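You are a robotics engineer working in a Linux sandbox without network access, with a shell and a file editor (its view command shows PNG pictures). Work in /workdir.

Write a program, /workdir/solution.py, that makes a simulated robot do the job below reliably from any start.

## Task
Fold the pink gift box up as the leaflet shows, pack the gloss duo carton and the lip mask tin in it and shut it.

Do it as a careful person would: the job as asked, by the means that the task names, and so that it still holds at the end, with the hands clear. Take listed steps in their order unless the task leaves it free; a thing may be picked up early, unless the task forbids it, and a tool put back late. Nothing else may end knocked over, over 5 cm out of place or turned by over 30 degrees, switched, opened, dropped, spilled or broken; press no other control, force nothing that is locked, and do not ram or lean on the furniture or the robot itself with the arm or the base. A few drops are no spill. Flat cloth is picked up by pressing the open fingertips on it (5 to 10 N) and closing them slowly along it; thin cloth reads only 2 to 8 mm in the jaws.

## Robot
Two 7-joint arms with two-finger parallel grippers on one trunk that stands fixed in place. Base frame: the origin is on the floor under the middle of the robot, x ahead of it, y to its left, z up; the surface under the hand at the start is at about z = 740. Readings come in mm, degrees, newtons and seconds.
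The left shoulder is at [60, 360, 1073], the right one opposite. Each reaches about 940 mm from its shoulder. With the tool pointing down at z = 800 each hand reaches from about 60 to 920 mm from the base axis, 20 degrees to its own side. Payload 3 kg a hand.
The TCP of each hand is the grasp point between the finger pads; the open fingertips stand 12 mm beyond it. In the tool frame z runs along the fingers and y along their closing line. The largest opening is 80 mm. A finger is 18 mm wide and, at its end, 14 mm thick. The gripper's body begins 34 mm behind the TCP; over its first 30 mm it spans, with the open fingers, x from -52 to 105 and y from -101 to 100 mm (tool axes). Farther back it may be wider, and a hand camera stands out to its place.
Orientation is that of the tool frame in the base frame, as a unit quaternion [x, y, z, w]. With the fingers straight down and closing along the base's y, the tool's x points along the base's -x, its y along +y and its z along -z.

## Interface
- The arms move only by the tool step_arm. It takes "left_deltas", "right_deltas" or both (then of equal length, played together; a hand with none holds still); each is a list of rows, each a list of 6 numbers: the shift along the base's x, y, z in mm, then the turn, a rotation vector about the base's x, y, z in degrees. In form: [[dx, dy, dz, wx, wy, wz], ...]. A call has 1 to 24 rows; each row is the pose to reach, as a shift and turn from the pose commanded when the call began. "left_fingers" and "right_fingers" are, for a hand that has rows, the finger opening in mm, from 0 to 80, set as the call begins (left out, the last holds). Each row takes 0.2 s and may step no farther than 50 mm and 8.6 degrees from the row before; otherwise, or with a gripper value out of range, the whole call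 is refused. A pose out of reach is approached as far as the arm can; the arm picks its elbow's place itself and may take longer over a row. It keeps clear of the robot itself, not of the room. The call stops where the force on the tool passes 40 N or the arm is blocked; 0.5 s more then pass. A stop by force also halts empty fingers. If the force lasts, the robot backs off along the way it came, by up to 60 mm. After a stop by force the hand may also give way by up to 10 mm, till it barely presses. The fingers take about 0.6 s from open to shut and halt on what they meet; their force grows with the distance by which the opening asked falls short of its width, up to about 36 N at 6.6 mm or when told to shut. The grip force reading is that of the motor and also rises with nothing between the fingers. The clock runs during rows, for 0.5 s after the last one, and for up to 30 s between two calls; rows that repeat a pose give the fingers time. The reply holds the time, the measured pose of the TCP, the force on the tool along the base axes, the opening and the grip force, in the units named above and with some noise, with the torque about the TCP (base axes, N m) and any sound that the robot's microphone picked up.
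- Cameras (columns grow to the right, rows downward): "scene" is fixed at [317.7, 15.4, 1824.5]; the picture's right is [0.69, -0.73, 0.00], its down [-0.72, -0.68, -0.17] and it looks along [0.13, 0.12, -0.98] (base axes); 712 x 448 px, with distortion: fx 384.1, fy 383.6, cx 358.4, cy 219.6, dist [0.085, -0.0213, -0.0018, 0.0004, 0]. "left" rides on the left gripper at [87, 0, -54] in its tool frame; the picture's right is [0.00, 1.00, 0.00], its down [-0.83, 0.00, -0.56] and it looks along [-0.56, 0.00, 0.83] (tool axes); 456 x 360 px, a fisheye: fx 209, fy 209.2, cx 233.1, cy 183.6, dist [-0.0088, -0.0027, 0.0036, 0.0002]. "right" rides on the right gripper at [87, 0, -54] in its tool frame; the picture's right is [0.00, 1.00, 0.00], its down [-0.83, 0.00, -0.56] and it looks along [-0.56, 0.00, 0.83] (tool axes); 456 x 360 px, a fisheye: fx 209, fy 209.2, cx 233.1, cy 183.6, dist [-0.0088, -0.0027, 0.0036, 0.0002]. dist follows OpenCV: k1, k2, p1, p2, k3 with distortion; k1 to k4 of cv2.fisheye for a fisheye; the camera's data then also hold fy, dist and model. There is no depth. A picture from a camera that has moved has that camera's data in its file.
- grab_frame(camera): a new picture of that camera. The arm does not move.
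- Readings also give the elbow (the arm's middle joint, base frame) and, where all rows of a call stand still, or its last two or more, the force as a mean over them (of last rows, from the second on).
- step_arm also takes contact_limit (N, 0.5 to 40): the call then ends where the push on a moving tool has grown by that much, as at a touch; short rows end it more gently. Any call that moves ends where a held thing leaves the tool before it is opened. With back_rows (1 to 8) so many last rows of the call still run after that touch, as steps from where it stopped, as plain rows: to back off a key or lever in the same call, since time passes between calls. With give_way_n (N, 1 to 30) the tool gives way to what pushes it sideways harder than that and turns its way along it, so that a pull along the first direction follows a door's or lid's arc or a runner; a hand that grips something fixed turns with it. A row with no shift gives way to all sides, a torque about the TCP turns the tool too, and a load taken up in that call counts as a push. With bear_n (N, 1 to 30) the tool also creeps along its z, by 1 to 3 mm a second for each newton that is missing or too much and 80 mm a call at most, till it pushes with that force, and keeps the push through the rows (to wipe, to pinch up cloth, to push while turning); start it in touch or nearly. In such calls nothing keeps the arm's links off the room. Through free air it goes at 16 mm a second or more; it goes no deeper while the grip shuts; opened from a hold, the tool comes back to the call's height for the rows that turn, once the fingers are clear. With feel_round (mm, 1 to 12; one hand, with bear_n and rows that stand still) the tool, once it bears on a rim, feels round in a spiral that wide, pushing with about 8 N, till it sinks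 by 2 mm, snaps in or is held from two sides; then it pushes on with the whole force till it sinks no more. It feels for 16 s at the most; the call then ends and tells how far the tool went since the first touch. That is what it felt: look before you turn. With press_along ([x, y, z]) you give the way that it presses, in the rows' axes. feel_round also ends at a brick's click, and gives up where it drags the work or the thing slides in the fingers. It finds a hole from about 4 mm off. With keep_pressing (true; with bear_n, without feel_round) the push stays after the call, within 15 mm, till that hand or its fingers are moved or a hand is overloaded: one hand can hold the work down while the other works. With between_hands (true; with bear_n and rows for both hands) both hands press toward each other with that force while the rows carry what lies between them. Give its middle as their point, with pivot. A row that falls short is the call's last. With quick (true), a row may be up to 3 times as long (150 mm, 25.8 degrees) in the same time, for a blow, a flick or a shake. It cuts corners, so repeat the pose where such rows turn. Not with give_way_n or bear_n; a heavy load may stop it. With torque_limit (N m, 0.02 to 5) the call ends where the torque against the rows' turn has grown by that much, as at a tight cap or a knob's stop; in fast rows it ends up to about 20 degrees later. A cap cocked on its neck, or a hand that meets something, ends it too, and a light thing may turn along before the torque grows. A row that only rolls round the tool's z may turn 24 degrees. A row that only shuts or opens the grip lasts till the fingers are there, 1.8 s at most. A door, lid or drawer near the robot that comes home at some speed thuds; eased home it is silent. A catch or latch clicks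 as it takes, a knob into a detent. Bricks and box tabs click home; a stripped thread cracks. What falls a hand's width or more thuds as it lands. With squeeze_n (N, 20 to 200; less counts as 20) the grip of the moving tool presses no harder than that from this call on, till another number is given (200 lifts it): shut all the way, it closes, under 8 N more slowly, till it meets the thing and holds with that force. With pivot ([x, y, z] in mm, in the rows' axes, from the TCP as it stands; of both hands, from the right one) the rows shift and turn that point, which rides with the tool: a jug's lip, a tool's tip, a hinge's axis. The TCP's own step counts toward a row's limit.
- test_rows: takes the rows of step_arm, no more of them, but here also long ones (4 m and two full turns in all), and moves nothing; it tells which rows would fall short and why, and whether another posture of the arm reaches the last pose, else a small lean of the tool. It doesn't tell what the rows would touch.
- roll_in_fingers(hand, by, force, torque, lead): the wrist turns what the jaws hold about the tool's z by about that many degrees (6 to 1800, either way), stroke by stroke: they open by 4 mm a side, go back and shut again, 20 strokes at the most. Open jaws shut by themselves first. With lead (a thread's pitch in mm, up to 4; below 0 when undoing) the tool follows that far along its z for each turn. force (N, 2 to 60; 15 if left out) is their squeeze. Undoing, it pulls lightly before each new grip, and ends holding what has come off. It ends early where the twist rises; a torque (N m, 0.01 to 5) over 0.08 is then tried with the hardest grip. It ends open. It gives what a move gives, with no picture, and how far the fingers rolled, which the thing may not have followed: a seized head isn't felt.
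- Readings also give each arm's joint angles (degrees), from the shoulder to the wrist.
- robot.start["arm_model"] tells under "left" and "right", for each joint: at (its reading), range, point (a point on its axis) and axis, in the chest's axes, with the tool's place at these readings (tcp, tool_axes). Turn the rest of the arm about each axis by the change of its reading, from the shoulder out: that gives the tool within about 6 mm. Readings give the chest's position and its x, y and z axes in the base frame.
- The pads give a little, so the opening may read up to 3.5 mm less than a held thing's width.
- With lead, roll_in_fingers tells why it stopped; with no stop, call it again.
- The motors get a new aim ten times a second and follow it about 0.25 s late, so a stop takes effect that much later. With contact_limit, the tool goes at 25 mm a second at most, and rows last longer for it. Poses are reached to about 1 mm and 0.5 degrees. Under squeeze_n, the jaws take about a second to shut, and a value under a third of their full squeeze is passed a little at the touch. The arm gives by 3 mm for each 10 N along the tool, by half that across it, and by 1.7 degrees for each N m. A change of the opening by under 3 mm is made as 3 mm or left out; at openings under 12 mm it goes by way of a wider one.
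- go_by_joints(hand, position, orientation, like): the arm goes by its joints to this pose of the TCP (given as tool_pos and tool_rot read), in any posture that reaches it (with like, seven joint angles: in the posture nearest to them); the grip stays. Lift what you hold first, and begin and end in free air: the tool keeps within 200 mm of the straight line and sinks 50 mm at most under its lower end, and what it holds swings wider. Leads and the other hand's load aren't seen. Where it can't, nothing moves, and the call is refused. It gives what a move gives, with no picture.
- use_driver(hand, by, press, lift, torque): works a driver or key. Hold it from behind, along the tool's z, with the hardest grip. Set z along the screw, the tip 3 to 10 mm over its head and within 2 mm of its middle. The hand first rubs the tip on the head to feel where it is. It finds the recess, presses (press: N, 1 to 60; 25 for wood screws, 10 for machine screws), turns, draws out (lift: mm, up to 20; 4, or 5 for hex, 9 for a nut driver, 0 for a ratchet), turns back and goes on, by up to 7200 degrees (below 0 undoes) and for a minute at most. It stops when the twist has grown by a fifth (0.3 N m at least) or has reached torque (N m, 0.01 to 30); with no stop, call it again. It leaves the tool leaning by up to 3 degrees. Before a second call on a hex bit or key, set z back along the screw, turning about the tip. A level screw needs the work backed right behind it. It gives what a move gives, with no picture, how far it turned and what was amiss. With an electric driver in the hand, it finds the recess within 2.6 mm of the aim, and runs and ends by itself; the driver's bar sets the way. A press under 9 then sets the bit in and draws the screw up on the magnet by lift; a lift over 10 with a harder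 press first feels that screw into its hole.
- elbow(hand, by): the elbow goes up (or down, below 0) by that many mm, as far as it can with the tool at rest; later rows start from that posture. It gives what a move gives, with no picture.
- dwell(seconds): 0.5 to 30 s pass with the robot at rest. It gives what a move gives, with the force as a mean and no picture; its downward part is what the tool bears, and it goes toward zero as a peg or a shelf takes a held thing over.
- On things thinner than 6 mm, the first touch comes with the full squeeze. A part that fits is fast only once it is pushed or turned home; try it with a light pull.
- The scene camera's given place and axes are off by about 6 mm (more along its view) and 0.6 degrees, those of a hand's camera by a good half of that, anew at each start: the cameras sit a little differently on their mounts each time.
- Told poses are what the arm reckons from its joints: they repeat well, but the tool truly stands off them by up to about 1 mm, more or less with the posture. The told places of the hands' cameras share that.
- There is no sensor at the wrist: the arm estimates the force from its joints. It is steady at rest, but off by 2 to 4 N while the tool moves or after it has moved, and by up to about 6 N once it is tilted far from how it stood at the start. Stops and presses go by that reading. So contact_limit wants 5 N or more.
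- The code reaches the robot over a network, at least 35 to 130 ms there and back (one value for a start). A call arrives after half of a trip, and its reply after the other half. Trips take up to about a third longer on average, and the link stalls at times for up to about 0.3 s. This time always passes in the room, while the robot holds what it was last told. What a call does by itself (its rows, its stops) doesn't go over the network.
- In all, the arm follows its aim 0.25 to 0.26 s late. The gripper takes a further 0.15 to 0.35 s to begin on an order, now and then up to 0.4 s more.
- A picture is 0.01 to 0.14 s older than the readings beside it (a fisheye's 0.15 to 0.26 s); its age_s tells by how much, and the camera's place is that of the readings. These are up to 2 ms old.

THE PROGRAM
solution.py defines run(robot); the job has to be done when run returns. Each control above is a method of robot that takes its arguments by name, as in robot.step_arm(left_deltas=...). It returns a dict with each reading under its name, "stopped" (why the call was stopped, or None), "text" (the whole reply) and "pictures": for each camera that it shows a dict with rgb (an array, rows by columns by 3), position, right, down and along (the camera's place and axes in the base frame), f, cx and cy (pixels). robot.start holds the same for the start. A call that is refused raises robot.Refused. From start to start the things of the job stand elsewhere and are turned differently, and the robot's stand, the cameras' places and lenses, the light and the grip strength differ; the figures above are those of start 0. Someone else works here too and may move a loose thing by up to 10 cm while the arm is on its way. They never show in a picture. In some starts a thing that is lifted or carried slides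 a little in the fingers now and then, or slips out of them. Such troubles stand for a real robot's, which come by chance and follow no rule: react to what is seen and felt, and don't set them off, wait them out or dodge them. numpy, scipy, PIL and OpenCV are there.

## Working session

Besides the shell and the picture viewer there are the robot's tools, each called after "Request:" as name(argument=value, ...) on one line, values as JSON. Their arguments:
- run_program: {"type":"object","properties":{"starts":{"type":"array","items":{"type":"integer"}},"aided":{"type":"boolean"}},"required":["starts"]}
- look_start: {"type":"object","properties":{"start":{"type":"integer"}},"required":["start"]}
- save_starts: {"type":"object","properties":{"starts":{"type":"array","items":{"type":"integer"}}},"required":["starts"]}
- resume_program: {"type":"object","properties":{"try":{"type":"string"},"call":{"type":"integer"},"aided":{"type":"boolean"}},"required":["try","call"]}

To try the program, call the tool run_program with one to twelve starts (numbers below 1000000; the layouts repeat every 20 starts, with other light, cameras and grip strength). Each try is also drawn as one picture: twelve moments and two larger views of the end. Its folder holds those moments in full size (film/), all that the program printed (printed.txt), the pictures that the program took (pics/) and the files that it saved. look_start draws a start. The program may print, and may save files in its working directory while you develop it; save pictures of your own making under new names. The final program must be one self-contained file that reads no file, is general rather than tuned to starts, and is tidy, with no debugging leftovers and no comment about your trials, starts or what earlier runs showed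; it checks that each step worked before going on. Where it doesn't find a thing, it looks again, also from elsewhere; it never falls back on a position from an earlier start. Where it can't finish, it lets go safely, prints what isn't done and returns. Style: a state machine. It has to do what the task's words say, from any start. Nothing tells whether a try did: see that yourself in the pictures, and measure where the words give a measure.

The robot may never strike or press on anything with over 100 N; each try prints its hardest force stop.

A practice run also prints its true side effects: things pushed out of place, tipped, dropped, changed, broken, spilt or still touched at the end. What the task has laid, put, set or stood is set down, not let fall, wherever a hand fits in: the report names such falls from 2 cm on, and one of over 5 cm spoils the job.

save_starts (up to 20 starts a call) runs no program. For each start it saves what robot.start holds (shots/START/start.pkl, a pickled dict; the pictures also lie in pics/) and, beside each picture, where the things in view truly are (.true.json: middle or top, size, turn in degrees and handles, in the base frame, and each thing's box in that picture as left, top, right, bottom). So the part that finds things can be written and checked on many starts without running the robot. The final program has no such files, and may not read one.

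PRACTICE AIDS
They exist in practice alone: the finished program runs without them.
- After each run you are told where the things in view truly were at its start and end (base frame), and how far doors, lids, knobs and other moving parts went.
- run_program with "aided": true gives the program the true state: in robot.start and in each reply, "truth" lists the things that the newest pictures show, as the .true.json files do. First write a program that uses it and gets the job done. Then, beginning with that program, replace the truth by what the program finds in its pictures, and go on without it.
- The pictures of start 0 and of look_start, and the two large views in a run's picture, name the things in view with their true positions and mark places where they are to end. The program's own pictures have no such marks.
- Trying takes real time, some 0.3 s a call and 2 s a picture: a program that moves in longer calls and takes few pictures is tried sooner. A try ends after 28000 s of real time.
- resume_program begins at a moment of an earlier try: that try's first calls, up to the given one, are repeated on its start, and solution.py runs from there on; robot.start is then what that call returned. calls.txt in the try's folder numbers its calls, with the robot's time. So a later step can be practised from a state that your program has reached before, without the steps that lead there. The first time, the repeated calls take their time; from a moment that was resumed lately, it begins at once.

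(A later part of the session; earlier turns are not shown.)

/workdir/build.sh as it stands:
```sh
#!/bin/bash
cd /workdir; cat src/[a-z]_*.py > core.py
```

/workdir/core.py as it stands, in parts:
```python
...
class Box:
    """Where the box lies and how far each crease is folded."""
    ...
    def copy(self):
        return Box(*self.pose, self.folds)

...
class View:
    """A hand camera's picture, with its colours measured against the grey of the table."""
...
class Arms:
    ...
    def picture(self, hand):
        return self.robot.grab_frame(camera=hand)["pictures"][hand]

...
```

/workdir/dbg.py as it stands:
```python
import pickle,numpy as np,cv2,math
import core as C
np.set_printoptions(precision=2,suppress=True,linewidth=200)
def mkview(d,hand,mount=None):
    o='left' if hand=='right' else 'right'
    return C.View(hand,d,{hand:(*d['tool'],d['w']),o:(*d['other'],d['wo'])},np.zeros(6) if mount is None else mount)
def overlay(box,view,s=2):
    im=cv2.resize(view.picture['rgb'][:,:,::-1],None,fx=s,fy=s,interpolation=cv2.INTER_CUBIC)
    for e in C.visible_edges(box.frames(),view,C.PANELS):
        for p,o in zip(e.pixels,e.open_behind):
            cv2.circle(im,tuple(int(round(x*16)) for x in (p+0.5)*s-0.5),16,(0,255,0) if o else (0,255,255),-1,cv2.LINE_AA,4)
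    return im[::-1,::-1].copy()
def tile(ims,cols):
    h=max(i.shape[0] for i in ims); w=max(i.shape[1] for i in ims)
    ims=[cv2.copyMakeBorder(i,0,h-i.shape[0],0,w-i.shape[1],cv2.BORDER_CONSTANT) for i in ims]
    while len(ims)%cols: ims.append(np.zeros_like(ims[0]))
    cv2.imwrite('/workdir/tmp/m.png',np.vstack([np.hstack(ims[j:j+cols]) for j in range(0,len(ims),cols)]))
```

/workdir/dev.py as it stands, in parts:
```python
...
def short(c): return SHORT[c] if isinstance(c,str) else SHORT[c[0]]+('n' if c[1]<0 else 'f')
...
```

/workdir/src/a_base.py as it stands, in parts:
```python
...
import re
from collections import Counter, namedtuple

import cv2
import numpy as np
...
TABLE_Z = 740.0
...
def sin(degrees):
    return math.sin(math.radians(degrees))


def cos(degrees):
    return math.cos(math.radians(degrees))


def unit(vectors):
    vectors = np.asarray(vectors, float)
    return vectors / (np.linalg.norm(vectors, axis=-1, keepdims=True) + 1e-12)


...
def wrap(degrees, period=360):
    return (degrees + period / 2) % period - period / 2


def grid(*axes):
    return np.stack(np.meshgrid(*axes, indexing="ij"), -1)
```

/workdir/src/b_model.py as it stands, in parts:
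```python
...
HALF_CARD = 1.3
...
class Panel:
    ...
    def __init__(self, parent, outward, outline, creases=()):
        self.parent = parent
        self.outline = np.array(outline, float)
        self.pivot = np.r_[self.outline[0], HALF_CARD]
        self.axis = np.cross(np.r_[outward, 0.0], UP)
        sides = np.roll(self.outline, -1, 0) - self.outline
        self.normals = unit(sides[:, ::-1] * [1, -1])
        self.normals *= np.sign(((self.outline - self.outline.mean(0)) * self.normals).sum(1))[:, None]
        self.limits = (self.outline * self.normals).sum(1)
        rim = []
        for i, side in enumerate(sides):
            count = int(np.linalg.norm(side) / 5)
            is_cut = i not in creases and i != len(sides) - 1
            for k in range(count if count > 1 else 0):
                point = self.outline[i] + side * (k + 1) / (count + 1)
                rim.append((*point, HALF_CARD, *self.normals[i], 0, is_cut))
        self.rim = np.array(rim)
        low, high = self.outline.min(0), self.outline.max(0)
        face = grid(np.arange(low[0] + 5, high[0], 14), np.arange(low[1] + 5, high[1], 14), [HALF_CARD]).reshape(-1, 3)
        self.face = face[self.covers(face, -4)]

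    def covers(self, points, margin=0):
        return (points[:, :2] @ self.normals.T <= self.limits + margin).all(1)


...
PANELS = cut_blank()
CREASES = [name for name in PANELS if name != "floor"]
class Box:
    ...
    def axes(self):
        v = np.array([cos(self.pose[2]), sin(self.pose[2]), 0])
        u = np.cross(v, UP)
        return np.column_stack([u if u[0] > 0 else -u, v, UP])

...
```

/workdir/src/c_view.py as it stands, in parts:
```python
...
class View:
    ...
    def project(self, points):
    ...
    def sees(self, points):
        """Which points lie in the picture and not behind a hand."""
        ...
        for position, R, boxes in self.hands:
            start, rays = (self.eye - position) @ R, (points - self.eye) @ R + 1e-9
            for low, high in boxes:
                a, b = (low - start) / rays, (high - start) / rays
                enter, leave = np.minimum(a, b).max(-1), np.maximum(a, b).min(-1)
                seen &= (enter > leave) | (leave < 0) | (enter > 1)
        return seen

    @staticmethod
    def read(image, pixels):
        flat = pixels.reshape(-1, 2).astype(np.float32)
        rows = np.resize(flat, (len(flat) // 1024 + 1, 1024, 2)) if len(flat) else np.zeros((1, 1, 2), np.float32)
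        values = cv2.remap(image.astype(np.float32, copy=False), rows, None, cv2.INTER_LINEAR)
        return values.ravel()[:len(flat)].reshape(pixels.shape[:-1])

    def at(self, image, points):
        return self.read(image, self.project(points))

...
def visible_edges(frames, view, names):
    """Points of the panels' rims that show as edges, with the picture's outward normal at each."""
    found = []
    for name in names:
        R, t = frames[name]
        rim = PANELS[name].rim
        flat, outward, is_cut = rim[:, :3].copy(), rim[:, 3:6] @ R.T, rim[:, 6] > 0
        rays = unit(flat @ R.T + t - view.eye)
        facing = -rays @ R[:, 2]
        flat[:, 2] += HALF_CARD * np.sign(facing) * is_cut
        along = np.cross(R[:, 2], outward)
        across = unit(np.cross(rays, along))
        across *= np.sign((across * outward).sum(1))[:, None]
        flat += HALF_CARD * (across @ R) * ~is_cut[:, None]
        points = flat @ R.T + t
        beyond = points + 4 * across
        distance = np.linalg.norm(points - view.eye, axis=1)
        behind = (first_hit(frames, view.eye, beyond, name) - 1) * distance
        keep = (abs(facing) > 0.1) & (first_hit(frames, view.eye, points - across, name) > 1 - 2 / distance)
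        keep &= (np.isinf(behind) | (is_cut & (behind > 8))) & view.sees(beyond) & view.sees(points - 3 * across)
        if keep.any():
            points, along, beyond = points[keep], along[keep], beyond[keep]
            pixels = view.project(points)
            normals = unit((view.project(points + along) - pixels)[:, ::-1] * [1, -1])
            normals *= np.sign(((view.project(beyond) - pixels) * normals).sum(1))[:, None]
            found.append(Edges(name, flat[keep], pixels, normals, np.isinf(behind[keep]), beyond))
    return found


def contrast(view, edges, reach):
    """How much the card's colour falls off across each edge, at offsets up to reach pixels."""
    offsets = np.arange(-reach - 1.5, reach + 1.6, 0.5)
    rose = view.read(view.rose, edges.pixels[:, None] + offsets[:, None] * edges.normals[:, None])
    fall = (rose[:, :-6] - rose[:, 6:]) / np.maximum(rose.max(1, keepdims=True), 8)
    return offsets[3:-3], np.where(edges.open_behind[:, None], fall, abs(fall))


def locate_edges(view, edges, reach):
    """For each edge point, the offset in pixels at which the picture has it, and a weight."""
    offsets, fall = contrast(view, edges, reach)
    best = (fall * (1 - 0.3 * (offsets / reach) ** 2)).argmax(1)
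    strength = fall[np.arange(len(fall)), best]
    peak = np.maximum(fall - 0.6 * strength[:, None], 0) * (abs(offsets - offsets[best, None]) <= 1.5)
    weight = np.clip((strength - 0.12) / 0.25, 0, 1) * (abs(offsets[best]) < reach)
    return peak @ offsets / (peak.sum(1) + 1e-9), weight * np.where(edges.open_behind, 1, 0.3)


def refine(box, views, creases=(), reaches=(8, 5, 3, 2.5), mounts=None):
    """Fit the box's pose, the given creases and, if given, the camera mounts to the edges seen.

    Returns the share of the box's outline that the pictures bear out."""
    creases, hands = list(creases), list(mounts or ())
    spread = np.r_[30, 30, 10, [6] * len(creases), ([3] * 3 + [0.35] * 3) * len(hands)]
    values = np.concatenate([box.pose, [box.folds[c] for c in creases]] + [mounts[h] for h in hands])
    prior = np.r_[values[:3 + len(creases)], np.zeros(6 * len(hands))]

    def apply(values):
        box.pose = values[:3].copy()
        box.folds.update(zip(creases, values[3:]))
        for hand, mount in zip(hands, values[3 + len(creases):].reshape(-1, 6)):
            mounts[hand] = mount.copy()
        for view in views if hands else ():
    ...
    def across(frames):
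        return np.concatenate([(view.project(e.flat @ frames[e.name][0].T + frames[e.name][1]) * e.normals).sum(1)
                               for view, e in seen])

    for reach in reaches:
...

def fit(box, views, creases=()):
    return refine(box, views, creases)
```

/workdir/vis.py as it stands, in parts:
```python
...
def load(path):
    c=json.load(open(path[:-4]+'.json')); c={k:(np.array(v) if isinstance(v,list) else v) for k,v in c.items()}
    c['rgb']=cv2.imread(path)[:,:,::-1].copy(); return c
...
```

View /workdir/runs/063_start15/film.png

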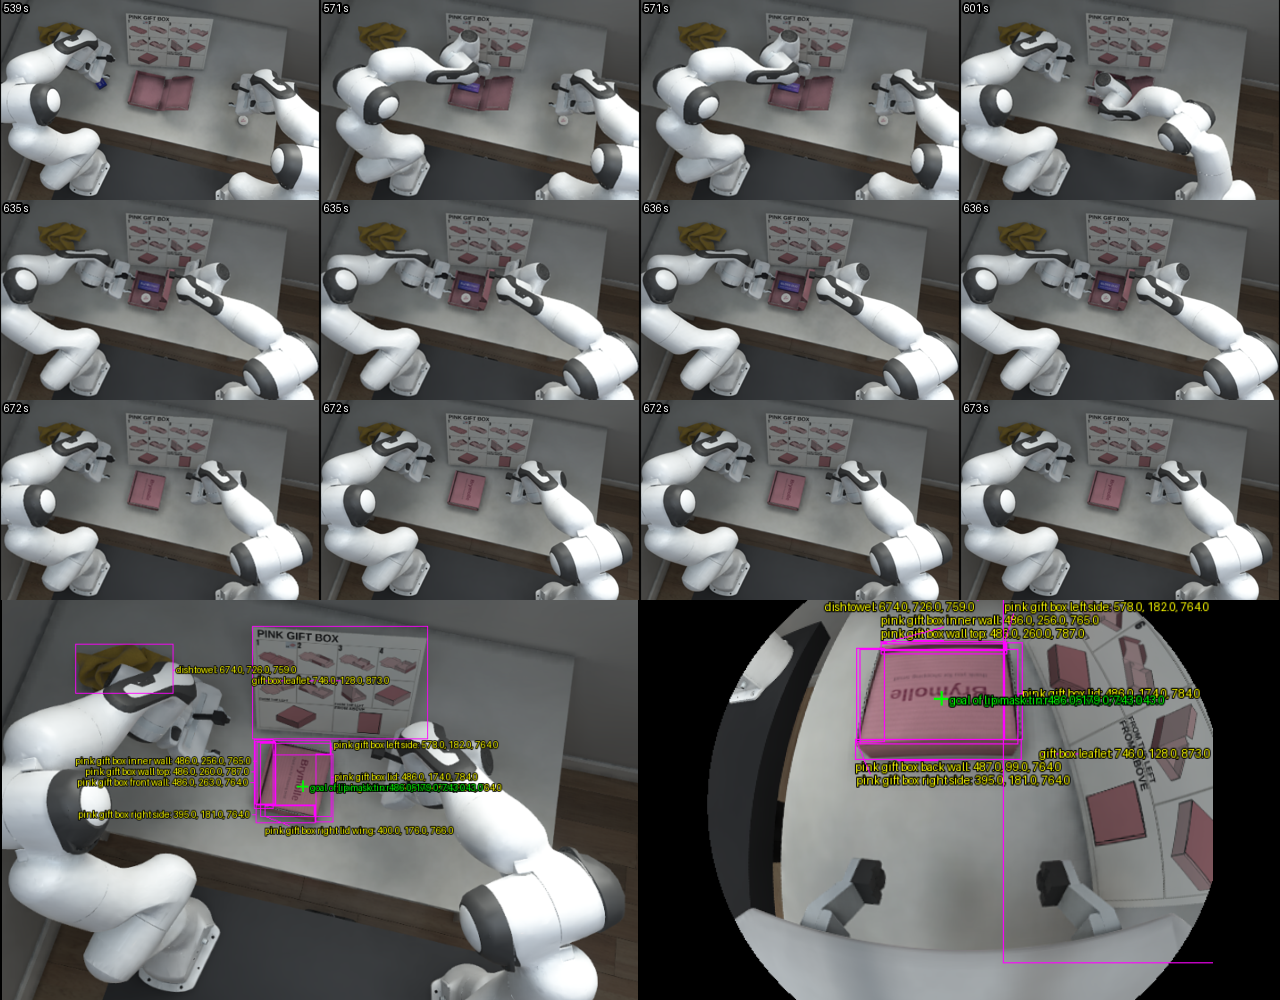

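```bash
cd /workdir && ls -la runs/*/looks.pkl && python3 - <<'E'
import pickle,glob
for f in sorted(glob.glob('runs/*/looks.pkl')):
    L=pickle.load(open(f,'rb'))
    print(f,[(r['n'],r['state'][:9],len(r['views']),len(r['creases'])) for r in L])
E
```

```text
-rw-r--r-- 1 agent agent        5 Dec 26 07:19 runs/050_start8/looks.pkl
-rw-r--r-- 1 agent agent        5 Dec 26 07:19 runs/051_start8/looks.pkl
-rw-r--r-- 1 agent agent  1974246 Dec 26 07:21 runs/052_start8/looks.pkl
-rw-r--r-- 1 agent agent  1974246 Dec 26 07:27 runs/053_start15/looks.pkl
-rw-r--r-- 1 agent agent 19741805 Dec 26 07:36 runs/054_start15/looks.pkl
-rw-r--r-- 1 agent agent  2468535 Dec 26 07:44 runs/055_start15/looks.pkl
-rw-r--r-- 1 agent agent  1974850 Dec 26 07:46 runs/056_start15/looks.pkl
-rw-r--r-- 1 agent agent  9871378 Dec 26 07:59 runs/060_start15/looks.pkl
-rw-r--r-- 1 agent agent  3454955 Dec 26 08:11 runs/061_start15/looks.pkl
-rw-r--r-- 1 agent agent  3948172 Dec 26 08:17 runs/062_start15/looks.pkl
-rw-r--r-- 1 agent agent   987498 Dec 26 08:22 runs/063_start15/looks.pkl
runs/050_start8/looks.pkl []
runs/051_start8/looks.pkl []
runs/052_start8/looks.pkl [(27, 'square_up', 2, 0), (30, 'square_up', 2, 0)]
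runs/053_start15/looks.pkl [(29, 'square_up', 2, 0), (32, 'square_up', 2, 0)]
runs/054_start15/looks.pkl [(29, 'square_up', 2, 0), (32, 'square_up', 2, 0), (38, 'square_up', 2, 0), (41, 'square_up', 2, 0), (46, 'square_up', 2, 0), (49, 'start_sid', 2, 0), (58, 'start_sid', 2, 2), (60, 'fold_side', 1, 0), (65, 'fold_side', 1, 0), (83, 'fold_side', 2, 2), (85, 'fold_back', 1, 0), (90, 'fold_back', 1, 0), (108, 'fold_back', 2, 4), (110, 'fold_fron', 1, 0), (116, 'fold_fron', 1, 0), (134, 'fold_fron', 2, 4), (136, 'start_rol', 1, 0), (142, 'start_rol', 1, 0), (152, 'start_rol', 2, 3), (154, 'crease_ro', 1, 0), (159, 'crease_ro', 1, 0), (170, 'crease_ro', 2, 3), (172, 'raise_fro', 1, 0), (178, 'raise_fro', 1, 0), (190, 'raise_fro', 2, 3), (192, 'lock_fron', 1, 0), (197, 'lock_fron', 1, 0)]
runs/055_start15/looks.pkl [(192, 'lock_fron', 1, 0), (198, 'lock_fron', 1, 0), (214, 'lock_fron', 2, 7), (216, 'shift_tra', 1, 0)]
runs/056_start15/looks.pkl [(193, 'lock_fron', 1, 0), (202, 'lock_fron', 1, 0), (231, 'lock_fron', 2, 7)]
runs/060_start15/looks.pkl [(193, 'lock_fron', 1, 0), (204, 'lock_fron', 1, 0), (239, 'lock_fron', 2, 7), (241, 'shift_tra', 1, 0), (249, 'shift_tra', 2, 0), (252, 'start_win', 2, 0), (261, 'start_win', 2, 2), (263, 'fold_wing', 1, 0), (268, 'fold_wing', 1, 0), (286, 'fold_wing', 2, 2), (288, 'fold_flap', 1, 0), (304, 'fold_flap', 1, 0), (311, 'fold_flap', 2, 3), (313, 'raise_bac', 1, 0)]
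runs/061_start15/looks.pkl [(314, 'raise_bac', 1, 0), (343, 'raise_bac', 2, 2), (376, 'pack', 2, 0), (411, 'pack', 2, 0)]
runs/062_start15/looks.pkl [(362, 'pack', 2, 0), (382, 'pack', 2, 0), (403, 'bend_lid', 2, 2), (430, 'shut_lid', 2, 3)]
runs/063_start15/looks.pkl [(430, 'shut_lid', 2, 3)]
```

```bash
cd /workdir && cat > looks.py <<'E'
import pickle,glob,numpy as np,cv2,sys
import core as C, dev
from dbg import overlay,tile
from scipy.spatial.transform import Rotation
def load(pattern,pred=lambda r:True):
    for f in sorted(sum((glob.glob(f'runs/{p}*/looks.pkl') for p in pattern.split(',')),[])):
        for r in pickle.load(open(f,'rb')):
            r['run']=f.split('/')[1]
            if pred(r): yield r
def views(r):
    return [C.View(h,p,{a:(b[0],Rotation.from_quat(b[1]),b[2]) for a,b in st.items()},r['mounts'][h]) for h,p,st in r['views']]
def truth(r): return C.Box(*r['truth'][0],r['truth'][1])
def before(r): return C.Box(*r['before'][0],r['before'][1])
E
python3 - <<'E'
from looks import *
ims=[]
for r in load('054,056,060,062',lambda r:r['n'] in(58,108,152,190,231,239,311,403) and r['creases']):
    for v in views(r):
        im=v.picture['rgb'][::-1,::-1,::-1].copy(); cv2.putText(im,str(r['n']),(5,20),0,0.7,(0,255,0),2); ims.append(im[:300])
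tile(ims,4)
E
```

```text
(no output)
```

View /workdir/tmp/m.png

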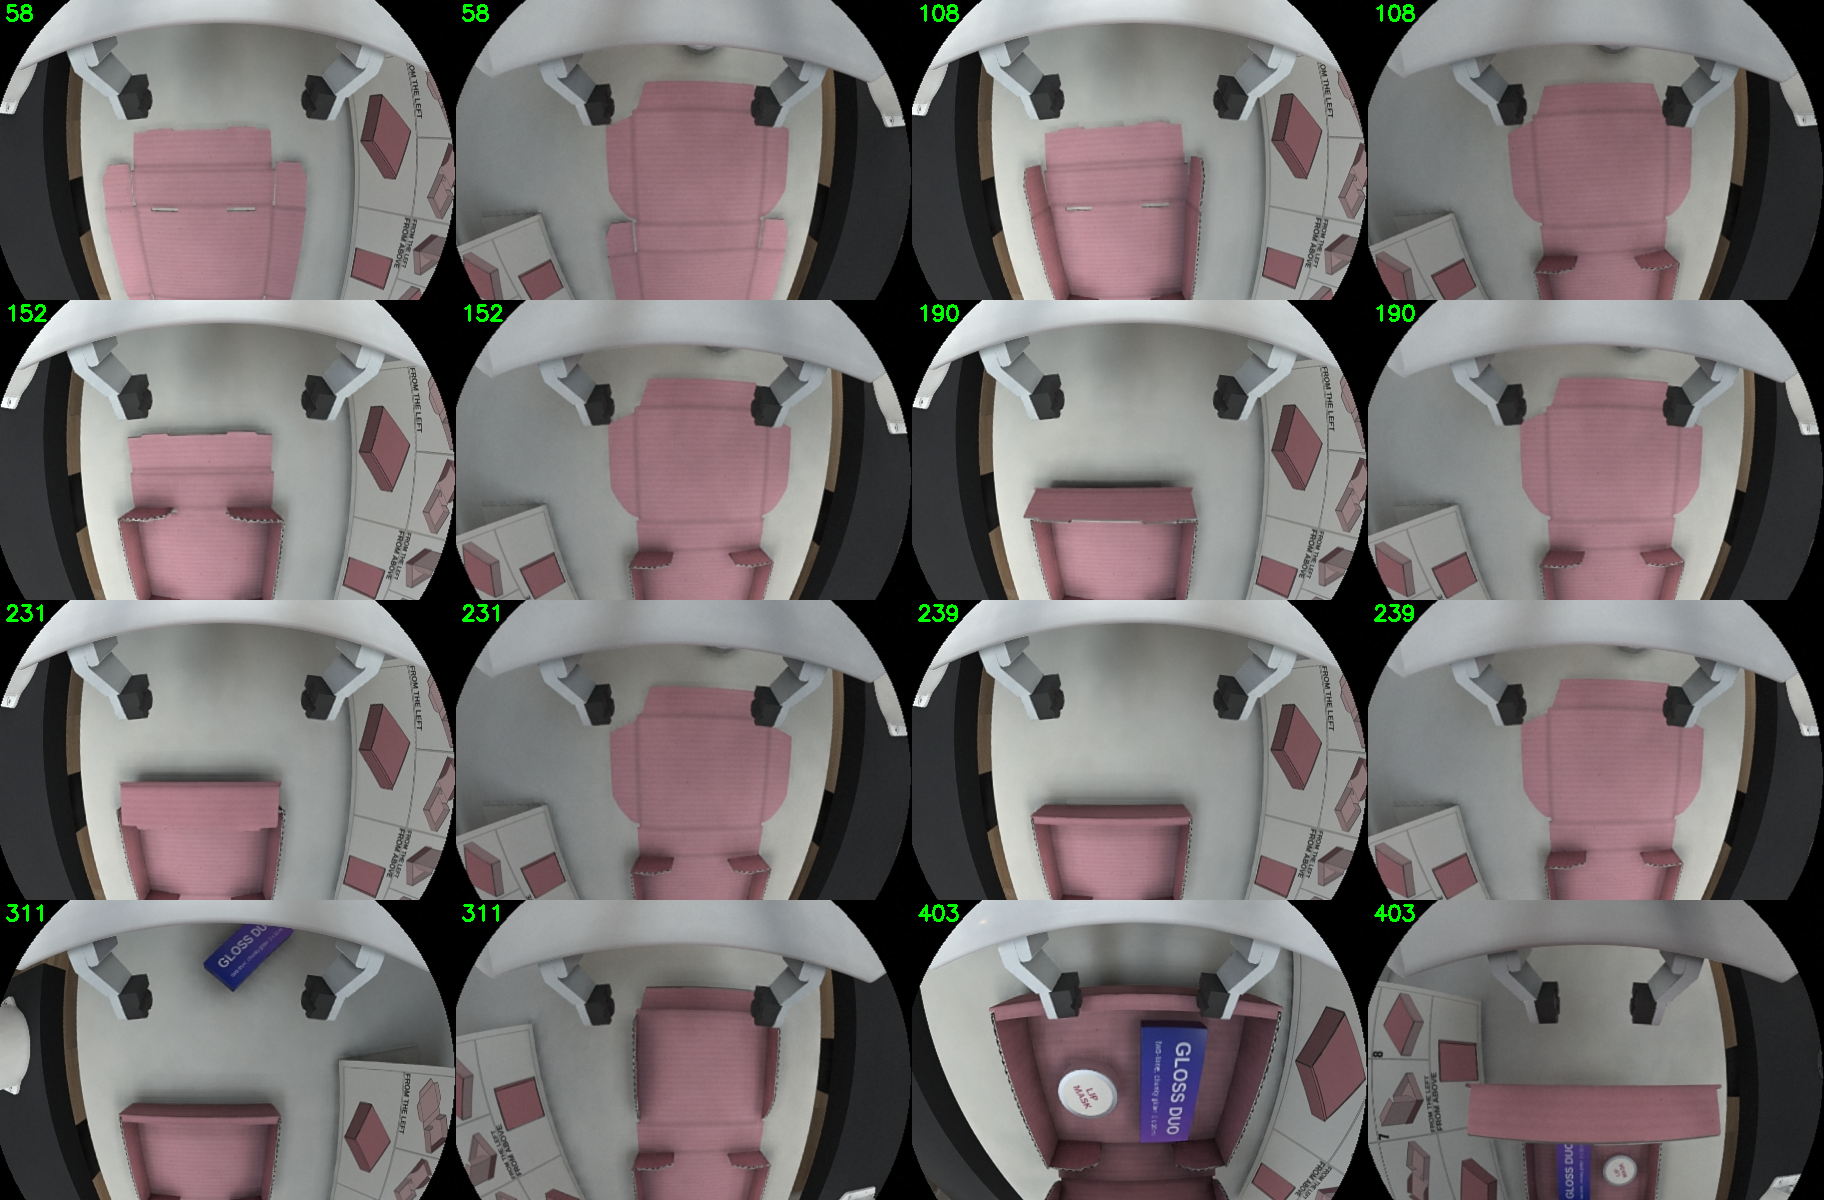

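```bash
cd /workdir && python3 - <<'E'
p='src/c_view.py'; s=open(p).read()
a=s.index("\n\n\n\ndef fit(")
s=s[:a]+'''

def agreement(box, views, names):
    """How well the pictures bear out the box's silhouette and the edges of the named panels."""
    frames, score = box.frames(), 0.0
    for view in views:
        mask = np.zeros(view.pink.shape, np.uint8)
        for name, (R, t) in frames.items():
            cv2.fillPoly(mask, [np.int32(16 * view.project(PANELS[name].contour @ R.T + t))], 1, shift=4)
        score += (view.evidence * mask).sum() / 12
        for edges in visible_edges(frames, view, names):
            score += (np.minimum(contrast(view, edges, 1)[1].max(1), 0.5) - 0.2).sum()
    return score


def scan_crease(box, views, crease):
    """Set one crease to the angle that suits the pictures best."""
    carried = [crease]
    carried += (name for name in CREASES if PANELS[name].parent in carried)
    expected = box.folds[crease]

    def score(angle):
        box.folds[crease] = angle
        return agreement(box, views, carried) - min(abs(angle - expected), 30) / 10

    coarse = max(np.r_[expected, np.arange(0, 125, 6)], key=score)
    box.folds[crease] = max(coarse + np.arange(-4, 5, 2), key=score)


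def fit(box, views, creases=()):
    """Measure the box's pose and the given creases. Returns the share of its outline that is borne out."""
    share = refine(box, views)
    for _ in range(3 if creases else 0):
        before = dict(box.folds)
        for crease in sorted(creases, key=CREASES.index):
            scan_crease(box, views, crease)
        share = refine(box, views, creases, (4, 3, 2.5))
        if max(abs(box.folds[crease] - before[crease]) for crease in creases) < 8:
            break
    return share
'''
s=s.replace('''    @staticmethod
    def read(''','''    @cached_property
    def evidence(self):
        """For each pixel, whether it speaks for the card or against it; 0 where a hand is in the way."""
        c = self.picture
        offsets = (grid(*map(np.arange, self.pink.shape))[..., ::-1] - [c["cx"], c["cy"]]) / c["f"]
        angle = np.linalg.norm(offsets[::2, ::2], axis=-1, keepdims=True)
        rays = np.concatenate([unit(offsets[::2, ::2]) * np.sin(angle), np.cos(angle)], -1) @ self.axes.T
        reach = (self.eye[2] - TABLE_Z) / np.maximum(-rays[..., 2:], 0.3)
        seen = cv2.resize(np.uint8(self.sees(self.eye + reach * rays)), self.pink.shape[::-1])
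        return (self.pink - 0.5) * seen

    @staticmethod
    def read(''')
open(p,'w').write(s)
p='src/a_base.py'; s=open(p).read()
s=s.replace("from collections import Counter, namedtuple\n","from collections import Counter, namedtuple\nfrom functools import cached_property\n")
open(p,'w').write(s)
p='src/b_model.py'; s=open(p).read()
a=s.index("        low, high = self.outline.min(0)"); b=s.index("    def covers")
s=s[:a]+'''        contour = (self.outline[:, None] + np.linspace(0, 1, 7)[:-1, None] * sides[:, None]).reshape(-1, 2)
        self.contour = np.c_[contour, np.full(len(contour), HALF_CARD)]

'''+s[b:]
open(p,'w').write(s)
E
grep -n "\.face" src/*.py; ./build.sh; cat > t_fit.py <<'E'
from looks import *
import time
pat=sys.argv[1]; mode=sys.argv[2] if len(sys.argv)>2 else 'all'
for r in load(pat,lambda r:'truth' in r):
    if mode=='c' and not r['creases']: continue
    if mode=='p' and r['creases']: continue
    V=views(r); b=before(r); tb=truth(r); t=time.time()
    q=C.fit(b,V,r['creases']); e=b.pose-tb.pose; e[2]=C.wrap(e[2]); e0=before(r).pose-tb.pose
    print(r['run'][:3],r['n'],r['state'][:12],len(V),f'q{q:.2f}',e0.round(0),'->',e.round(1),' '.join(f"{dev.short(c)}={b.folds[c]:.0f}/{tb.folds[c]:.0f}" for c in r['creases']),f'{time.time()-t:.1f}s')
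E
python3 t_fit.py 054,055,056,06
```

```text
054 29 square_up 2 q1.00 [-0.  1. -0.] -> [-0.5  1.4 -0.2]  0.2s
054 32 square_up 2 q1.00 [-0.  1. -0.] -> [-0.3  0.9 -0.1]  0.2s
054 38 square_up 2 q1.00 [ -4. -16.  -4.] -> [ 0.1  0.3 -0.4]  0.2s
054 41 square_up 2 q1.00 [ 0.  0. -0.] -> [ 0.5 -0.4 -0.5]  0.2s
054 46 square_up 2 q1.00 [-1. -3. -1.] -> [0.7 0.4 0.2]  0.2s
054 49 start_sides 2 q1.00 [1. 0. 0.] -> [ 0.6 -0.1  0.1]  0.2s
054 58 start_sides 2 q1.00 [-1. -1. -1.] -> [ 0.6  0.8 -0.4] sn=17/18 sf=20/22 0.8s
054 60 fold_sides 1 q1.00 [ 1.  1. -0.] -> [ 0.5  0.2 -0.4]  0.1s
054 65 fold_sides 1 q1.00 [ 1.  0. -0.] -> [-0.   2.2 -0.2]  0.1s
054 83 fold_sides 2 q0.86 [-1.  3.  1.] -> [0.3 1.6 0.5] sn=83/83 sf=83/83 0.8s
054 85 fold_back_ea 1 q0.99 [0. 2. 0.] -> [0.1 0.7 0.5]  0.1s
054 90 fold_back_ea 1 q0.83 [0. 1. 1.] -> [  0.6 -14.2   0.7]  0.1s
054 108 fold_back_ea 2 q0.99 [-6. -5. -3.] -> [ 0.7  0.8 -0.3] bef=84/86 ben=89/91 sn=80/80 sf=84/83 1.0s
054 110 fold_front_e 1 q0.98 [ 1.  1. -0.] -> [ 0.6  0.1 -0.4]  0.1s
054 116 fold_front_e 1 q0.70 [ 1.  0. -0.] -> [ 0.5  0.6 -0.5]  0.1s
054 134 fold_front_e 2 q1.00 [-0.  1. -1.] -> [-0.1  1.2 -0.3] fef=89/85 fen=90/85 sn=84/84 sf=84/84 0.9s
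054 136 start_roll 1 q0.97 [-0.  1. -0.] -> [-0.3  0.  -0.5]  0.1s
054 142 start_roll 1 q1.00 [-0.  0. -1.] -> [ 0.3  0.9 -0.4]  0.1s
054 152 start_roll 2 q1.00 [ 0.  2. -0.] -> [-0.1  0.9 -0.2] T=18/17 I=2/3 F=0/0 0.9s
054 154 crease_roll 1 q0.97 [-0.  1. -0.] -> [-0.3 -0.1 -0.4]  0.1s
054 159 crease_roll 1 q0.66 [-0. -0. -0.] -> [ 1.1  0.6 -0.3]  0.1s
054 170 crease_roll 2 q0.93 [ 1.  2. -0.] -> [ 0.   1.4 -0.3] T=62/78 I=27/4 F=21/1 1.5s
054 172 raise_front 1 q0.76 [-0.  2. -0.] -> [-0.5  4.4 -0.4]  0.1s
054 178 raise_front 1 q0.88 [0. 0. 0.] -> [ 0.1  1.1 -0.5]  0.1s
054 190 raise_front 2 q1.00 [ 0.  2. -0.] -> [ 0.2  1.6 -0.2] F=44/44 T=34/65 I=39/3 2.2s
054 192 lock_front 1 q0.95 [ 0.  2. -0.] -> [-0.2  0.1 -0.4]  0.1s
054 197 lock_front 1 q0.66 [-0.  0. -0.] -> [ 1.5  1.  -0.3]  0.1s
055 192 lock_front 1 q0.97 [ 0.  2. -0.] -> [-0.2 -0.1 -0.4]  0.1s
055 198 lock_front 1 q1.00 [-0. -0. -0.] -> [ 0.4  1.  -0.3]  0.1s
055 214 lock_front 2 q0.85 [  2. -12.   1.] -> [0.5 0.6 0.3] F=51/51 T=23/76 I=92/34 sn=84/84 sf=85/84 fen=92/86 fef=93/85 2.9s
055 216 shift_tray 1 q0.79 [0. 1. 0.] -> [0.  0.9 0.5]  0.1s
056 193 lock_front 1 q0.96 [ 0.  2. -0.] -> [-0.   0.1 -0.4]  0.1s
056 202 lock_front 1 q0.85 [-0.  0. -0.] -> [ 0.2  0.9 -0.4]  0.1s
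056 231 lock_front 2 q0.85 [  1. -10.  -0.] -> [ 0.4  1.3 -0.5] F=51/51 T=21/76 I=94/34 sn=85/90 sf=85/84 fen=94/85 fef=95/85 2.9s
060 193 lock_front 1 q0.97 [ 0.  2. -0.] -> [-0.   0.  -0.4]  0.1s
060 204 lock_front 1 q0.92 [-0.  0. -0.] -> [ 0.5  0.9 -0.3]  0.1s
060 239 lock_front 2 q0.97 [ 2. -0. -0.] -> [ 0.7  0.3 -0.2] F=88/89 T=68/81 I=123/98 sn=89/89 sf=89/89 fen=85/90 fef=84/90 2.9s
060 241 shift_tray 1 q0.99 [ 1.  0. -0.] -> [ 1.3  0.2 -0.2]  0.1s
060 249 shift_tray 2 q0.98 [1. 0. 0.] -> [0.3 0.6 0.1]  0.2s
060 252 start_wings 2 q0.95 [0. 1. 0.] -> [ 0.4 -0.2  0.1]  0.2s
060 261 start_wings 2 q0.98 [-1. -1.  0.] -> [0.4 0.2 0. ] wn=17/16 wf=22/24 0.6s
060 263 fold_wings 1 q0.88 [0. 0. 0.] -> [ 0.7 -1.   0. ]  0.1s
060 268 fold_wings 1 q0.58 [ 1. -1.  0.] -> [-0.6 -0.6  0. ]  0.1s
060 286 fold_wings 2 q0.93 [-1. -1.  0.] -> [0.5 0.7 0.3] wn=93/93 wf=96/96 0.6s
060 288 fold_flap 1 q0.99 [1. 1. 0.] -> [0.8 0.6 0.2]  0.1s
060 304 fold_flap 1 q0.55 [-2. -7.  0.] -> [ 1.  -8.2 -0.1]  0.1s
060 311 fold_flap 2 q0.98 [ 1. -1. -0.] -> [ 0.7  0.7 -0.2] P=53/54 L=2/0 B=-2/-0 1.2s
060 313 raise_back 1 q1.00 [ 1.  1. -0.] -> [ 1.1  0.8 -0.3]  0.1s
061 314 raise_back 1 q1.00 [ 1.  1. -0.] -> [ 1.   0.5 -0.2]  0.1s
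061 343 raise_back 2 q0.97 [-0.  0. -0.] -> [ 0.3  0.2 -0.1] B=43/42 L=-1/0 1.1s
061 376 pack 2 q0.96 [ 0.  0. -0.] -> [ 0.4  0.8 -0.1]  0.2s
061 411 pack 2 q0.96 [ 0.  1. -0.] -> [ 0.4  0.6 -0.1]  0.2s
062 362 pack 2 q0.95 [ 0.  0. -0.] -> [ 0.6  0.5 -0.1]  0.2s
062 382 pack 2 q0.95 [ 1.  0. -0.] -> [ 0.3  0.1 -0.1]  0.2s
062 403 bend_lid 2 q0.99 [ 0.  1. -0.] -> [0.3 1.8 0. ] B=51/50 L=34/36 1.1s
062 430 shut_lid 2 q0.98 [0. 3. 0.] -> [0.2 1.3 0.4] B=53/52 L=53/53 P=-7/38 3.1s
063 430 shut_lid 2 q0.83 [ 1. -2.  0.] -> [-0.4  1.6  0.7] B=89/88 L=88/94 P=62/85 2.3s
```

```bash
cd /workdir && python3 - <<'E'
from looks import *
ims=[]
for r in load('054,060',lambda r:(r['run'][:3],r['n']) in(('054',90),('054',116),('054',159),('054',172),('060',268),('060',304))):
    for v in views(r):
        im=overlay(truth(r),v,1.5); cv2.putText(im,str(r['n']),(5,20),0,0.7,(0,255,0),2); ims.append(im)
tile(ims,3)
E
```

```text
(no output)
```

View /workdir/tmp/m.png

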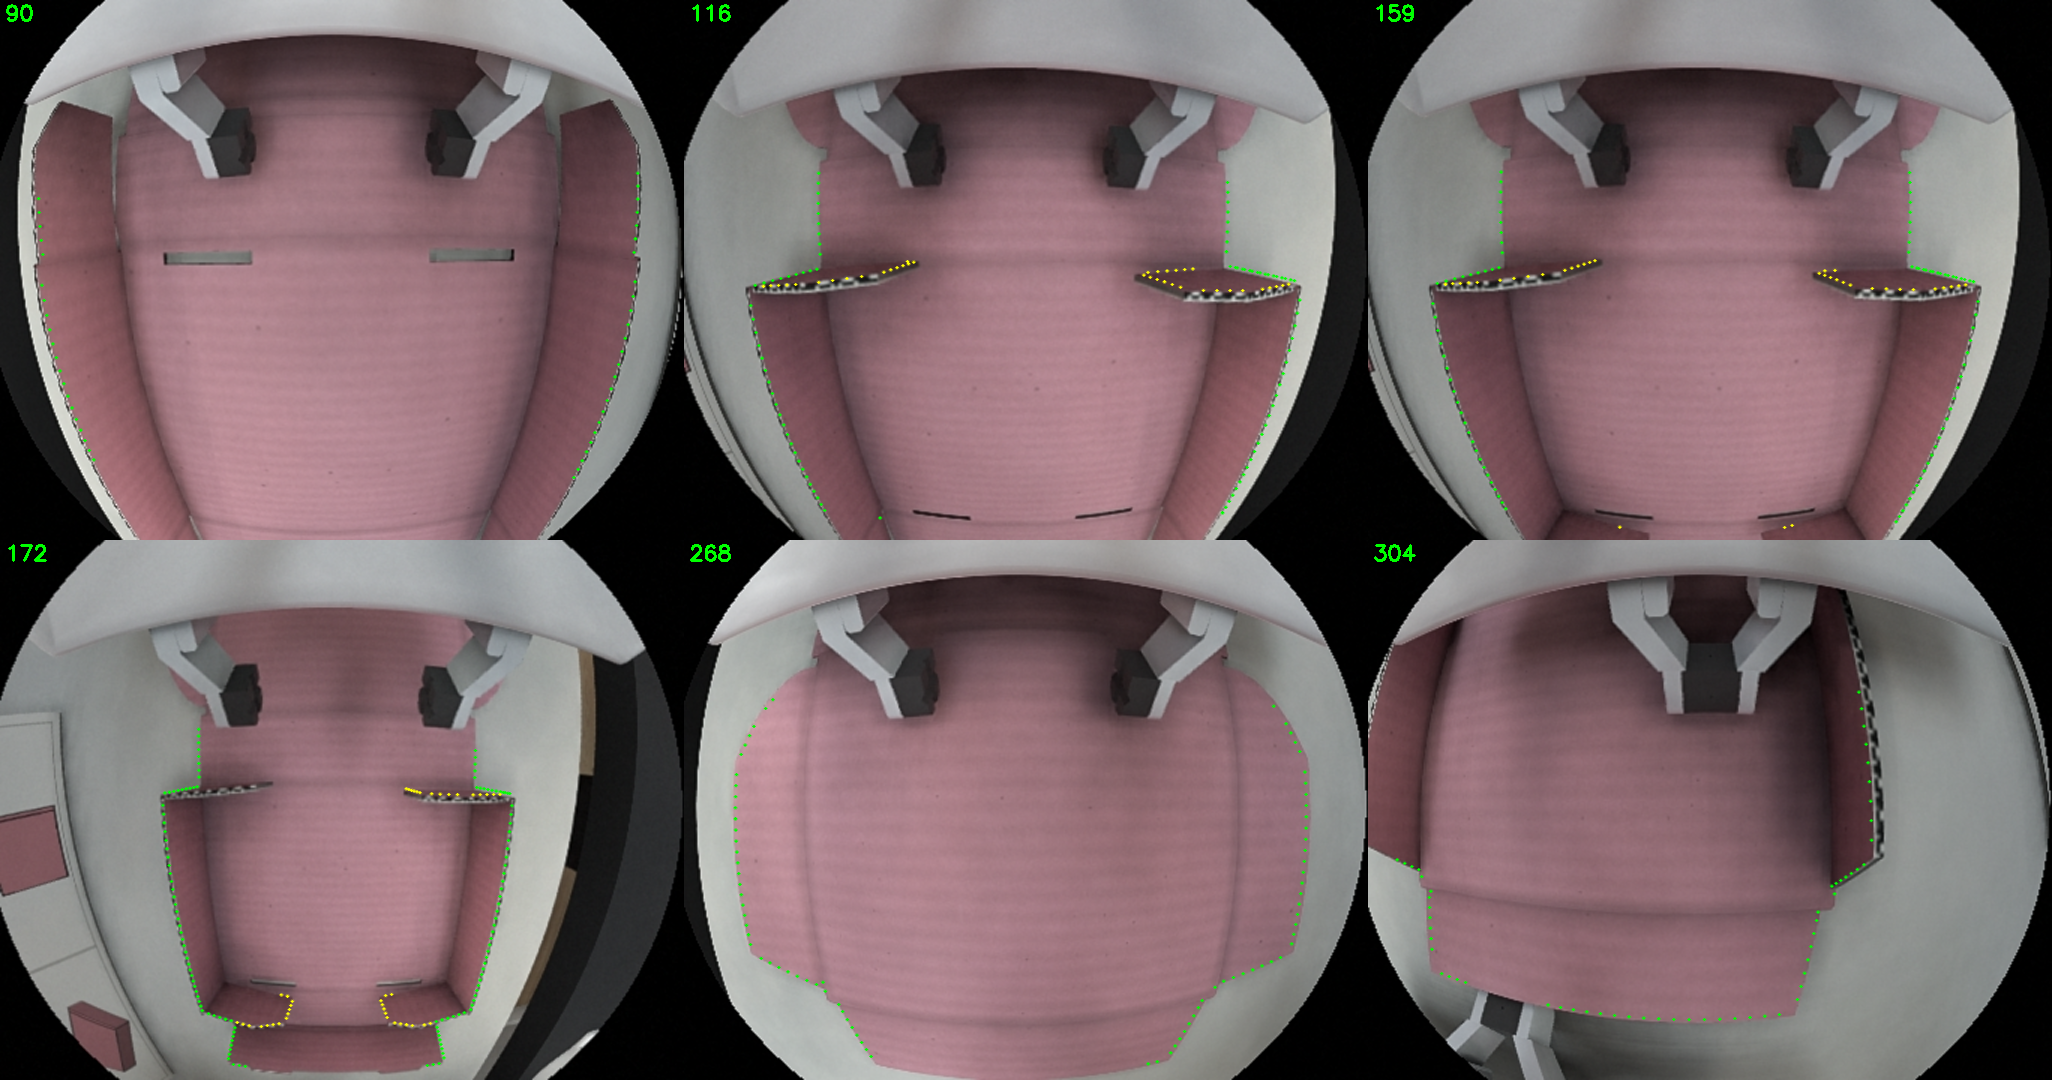

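```bash
cd /workdir && python3 - <<'E'
p='src/c_view.py'; s=open(p).read()
s=s.replace('''    """Points of the panels' rims that show as edges, with the picture's outward normal at each."""''','''    """Points of the panels' rims that show as edges, each with a step outward in the picture.

    A step is a pixel or, seen from close by, about a millimetre."""''')
s=s.replace('''            normals *= np.sign(((view.project(beyond) - pixels) * normals).sum(1))[:, None]
''','''            normals *= np.sign(((view.project(beyond) - pixels) * normals).sum(1))[:, None]
            normals *= np.maximum(1, 1.1 * view.picture["f"] / distance[keep])[:, None]
''')
s=s.replace("at offsets up to reach pixels","at offsets up to reach steps").replace("the offset in pixels at which","the offset in steps at which")
s=s.replace('''    spread = np.r_[30, 30, 10, [6] * len(creases), ([3] * 3 + [0.35] * 3) * len(hands)]
''','''    spread = np.r_[np.array([0.8, 0.8, 0.3]) * (30 if hands else 1), [4] * len(creases), ([3] * 3 + [0.35] * 3) * len(hands)]
''')
s=s.replace('''        return np.concatenate([(view.project(e.flat @ frames[e.name][0].T + frames[e.name][1]) * e.normals).sum(1)
                               for view, e in seen])
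''','''        return np.concatenate([(view.project(e.flat @ frames[e.name][0].T + frames[e.name][1]) * e.normals).sum(1)
                               / (e.normals ** 2).sum(1) for view, e in seen])
''')
open(p,'w').write(s)
p='t_fit.py'; s=open(p).read()
s=s.replace("    V=views(r);","    r['creases']=[c for c in r['creases'] if c!='inner' and not(r['state']=='lock_front' and c=='top') and not(r['state']=='shut_lid' and c=='flap')]\n    if r['n']==304 and r['run']<'061': r['creases']=['flap']\n    V=views(r);")
s=s.replace("    print(r['run']","    if mode=='all' and not r['creases'] and abs(e).max()<1.5 and q>0.75: continue\n    print(r['run']")
open(p,'w').write(s)
E
./build.sh; python3 t_fit.py 054,055,056,06
```

```text
054 38 square_up 2 q0.57 [ -4. -16.  -4.] -> [  0.9 -15.5  -0.9]  0.1s
054 58 start_sides 2 q1.00 [-1. -1. -1.] -> [ 0.6  0.8 -0.4] sn=17/18 sf=20/22 0.8s
054 83 fold_sides 2 q0.86 [-1.  3.  1.] -> [0.3 1.6 0.5] sn=83/83 sf=83/83 0.8s
054 108 fold_back_ea 2 q0.99 [-6. -5. -3.] -> [ 0.7  0.7 -0.3] bef=83/86 ben=89/91 sn=80/80 sf=84/83 1.0s
054 134 fold_front_e 2 q1.00 [-0.  1. -1.] -> [-0.1  1.2 -0.3] fef=89/85 fen=89/85 sn=84/84 sf=84/84 1.0s
054 152 start_roll 2 q1.00 [ 0.  2. -0.] -> [-0.1  0.9 -0.2] T=17/17 F=0/0 0.8s
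054 170 crease_roll 2 q0.87 [ 1.  2. -0.] -> [ 0.   1.5 -0.3] T=82/78 F=22/1 1.3s
054 190 raise_front 2 q0.93 [ 0.  2. -0.] -> [ 0.2  1.8 -0.2] F=44/44 T=62/65 0.8s
055 214 lock_front 2 q0.94 [  2. -12.   1.] -> [0.7 0.9 0.3] F=51/51 sn=84/84 sf=85/84 fen=56/86 fef=73/85 2.2s
056 231 lock_front 2 q0.94 [  1. -10.  -0.] -> [ 0.5  1.6 -0.5] F=51/51 sn=84/90 sf=85/84 fen=58/85 fef=80/85 2.2s
060 239 lock_front 2 q0.97 [ 2. -0. -0.] -> [ 0.7  0.3 -0.2] F=88/89 sn=89/89 sf=89/89 fen=84/90 fef=85/90 1.3s
060 261 start_wings 2 q0.98 [-1. -1.  0.] -> [0.4 0.2 0.1] wn=17/16 wf=22/24 0.6s
060 286 fold_wings 2 q0.93 [-1. -1.  0.] -> [0.5 0.7 0.2] wn=93/93 wf=96/96 0.6s
060 304 fold_flap 1 q0.61 [-2. -7.  0.] -> [-1.3 -7.9  0.5] P=2/25 0.3s
060 311 fold_flap 2 q0.98 [ 1. -1. -0.] -> [ 0.7  0.7 -0.2] P=53/54 L=2/0 B=-1/-0 1.1s
061 343 raise_back 2 q0.97 [-0.  0. -0.] -> [ 0.3  0.2 -0.1] B=43/42 L=-1/0 1.0s
062 403 bend_lid 2 q0.99 [ 0.  1. -0.] -> [ 0.3  2.2 -0. ] B=51/50 L=34/36 1.1s
062 430 shut_lid 2 q0.61 [0. 3. 0.] -> [0.2 1.2 0.4] B=25/52 L=85/53 1.8s
063 430 shut_lid 2 q0.83 [ 1. -2.  0.] -> [-0.3  1.2  0.6] B=89/88 L=88/94 1.0s
```

```bash
cd /workdir && python3 - <<'E'
from looks import *
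ims=[]
for r in load('054',lambda r:r['n']==170):
    V=views(r); b=before(r); C.fit(b,V,['front','top']); t=truth(r); t.pose=b.pose
    for bx in (t,b):
        print(C.agreement(bx,V,['front','top','inner']),C.agreement(bx,V,[]))
        for v in V:
            im=overlay(bx,v,3); ims.append(im[330:800,300:1100] if v.hand=='left' else im[600:1070,300:1100])
tile(ims,2)
E
```

```text
2503.2898 2481.0898
2513.959 2480.179
```

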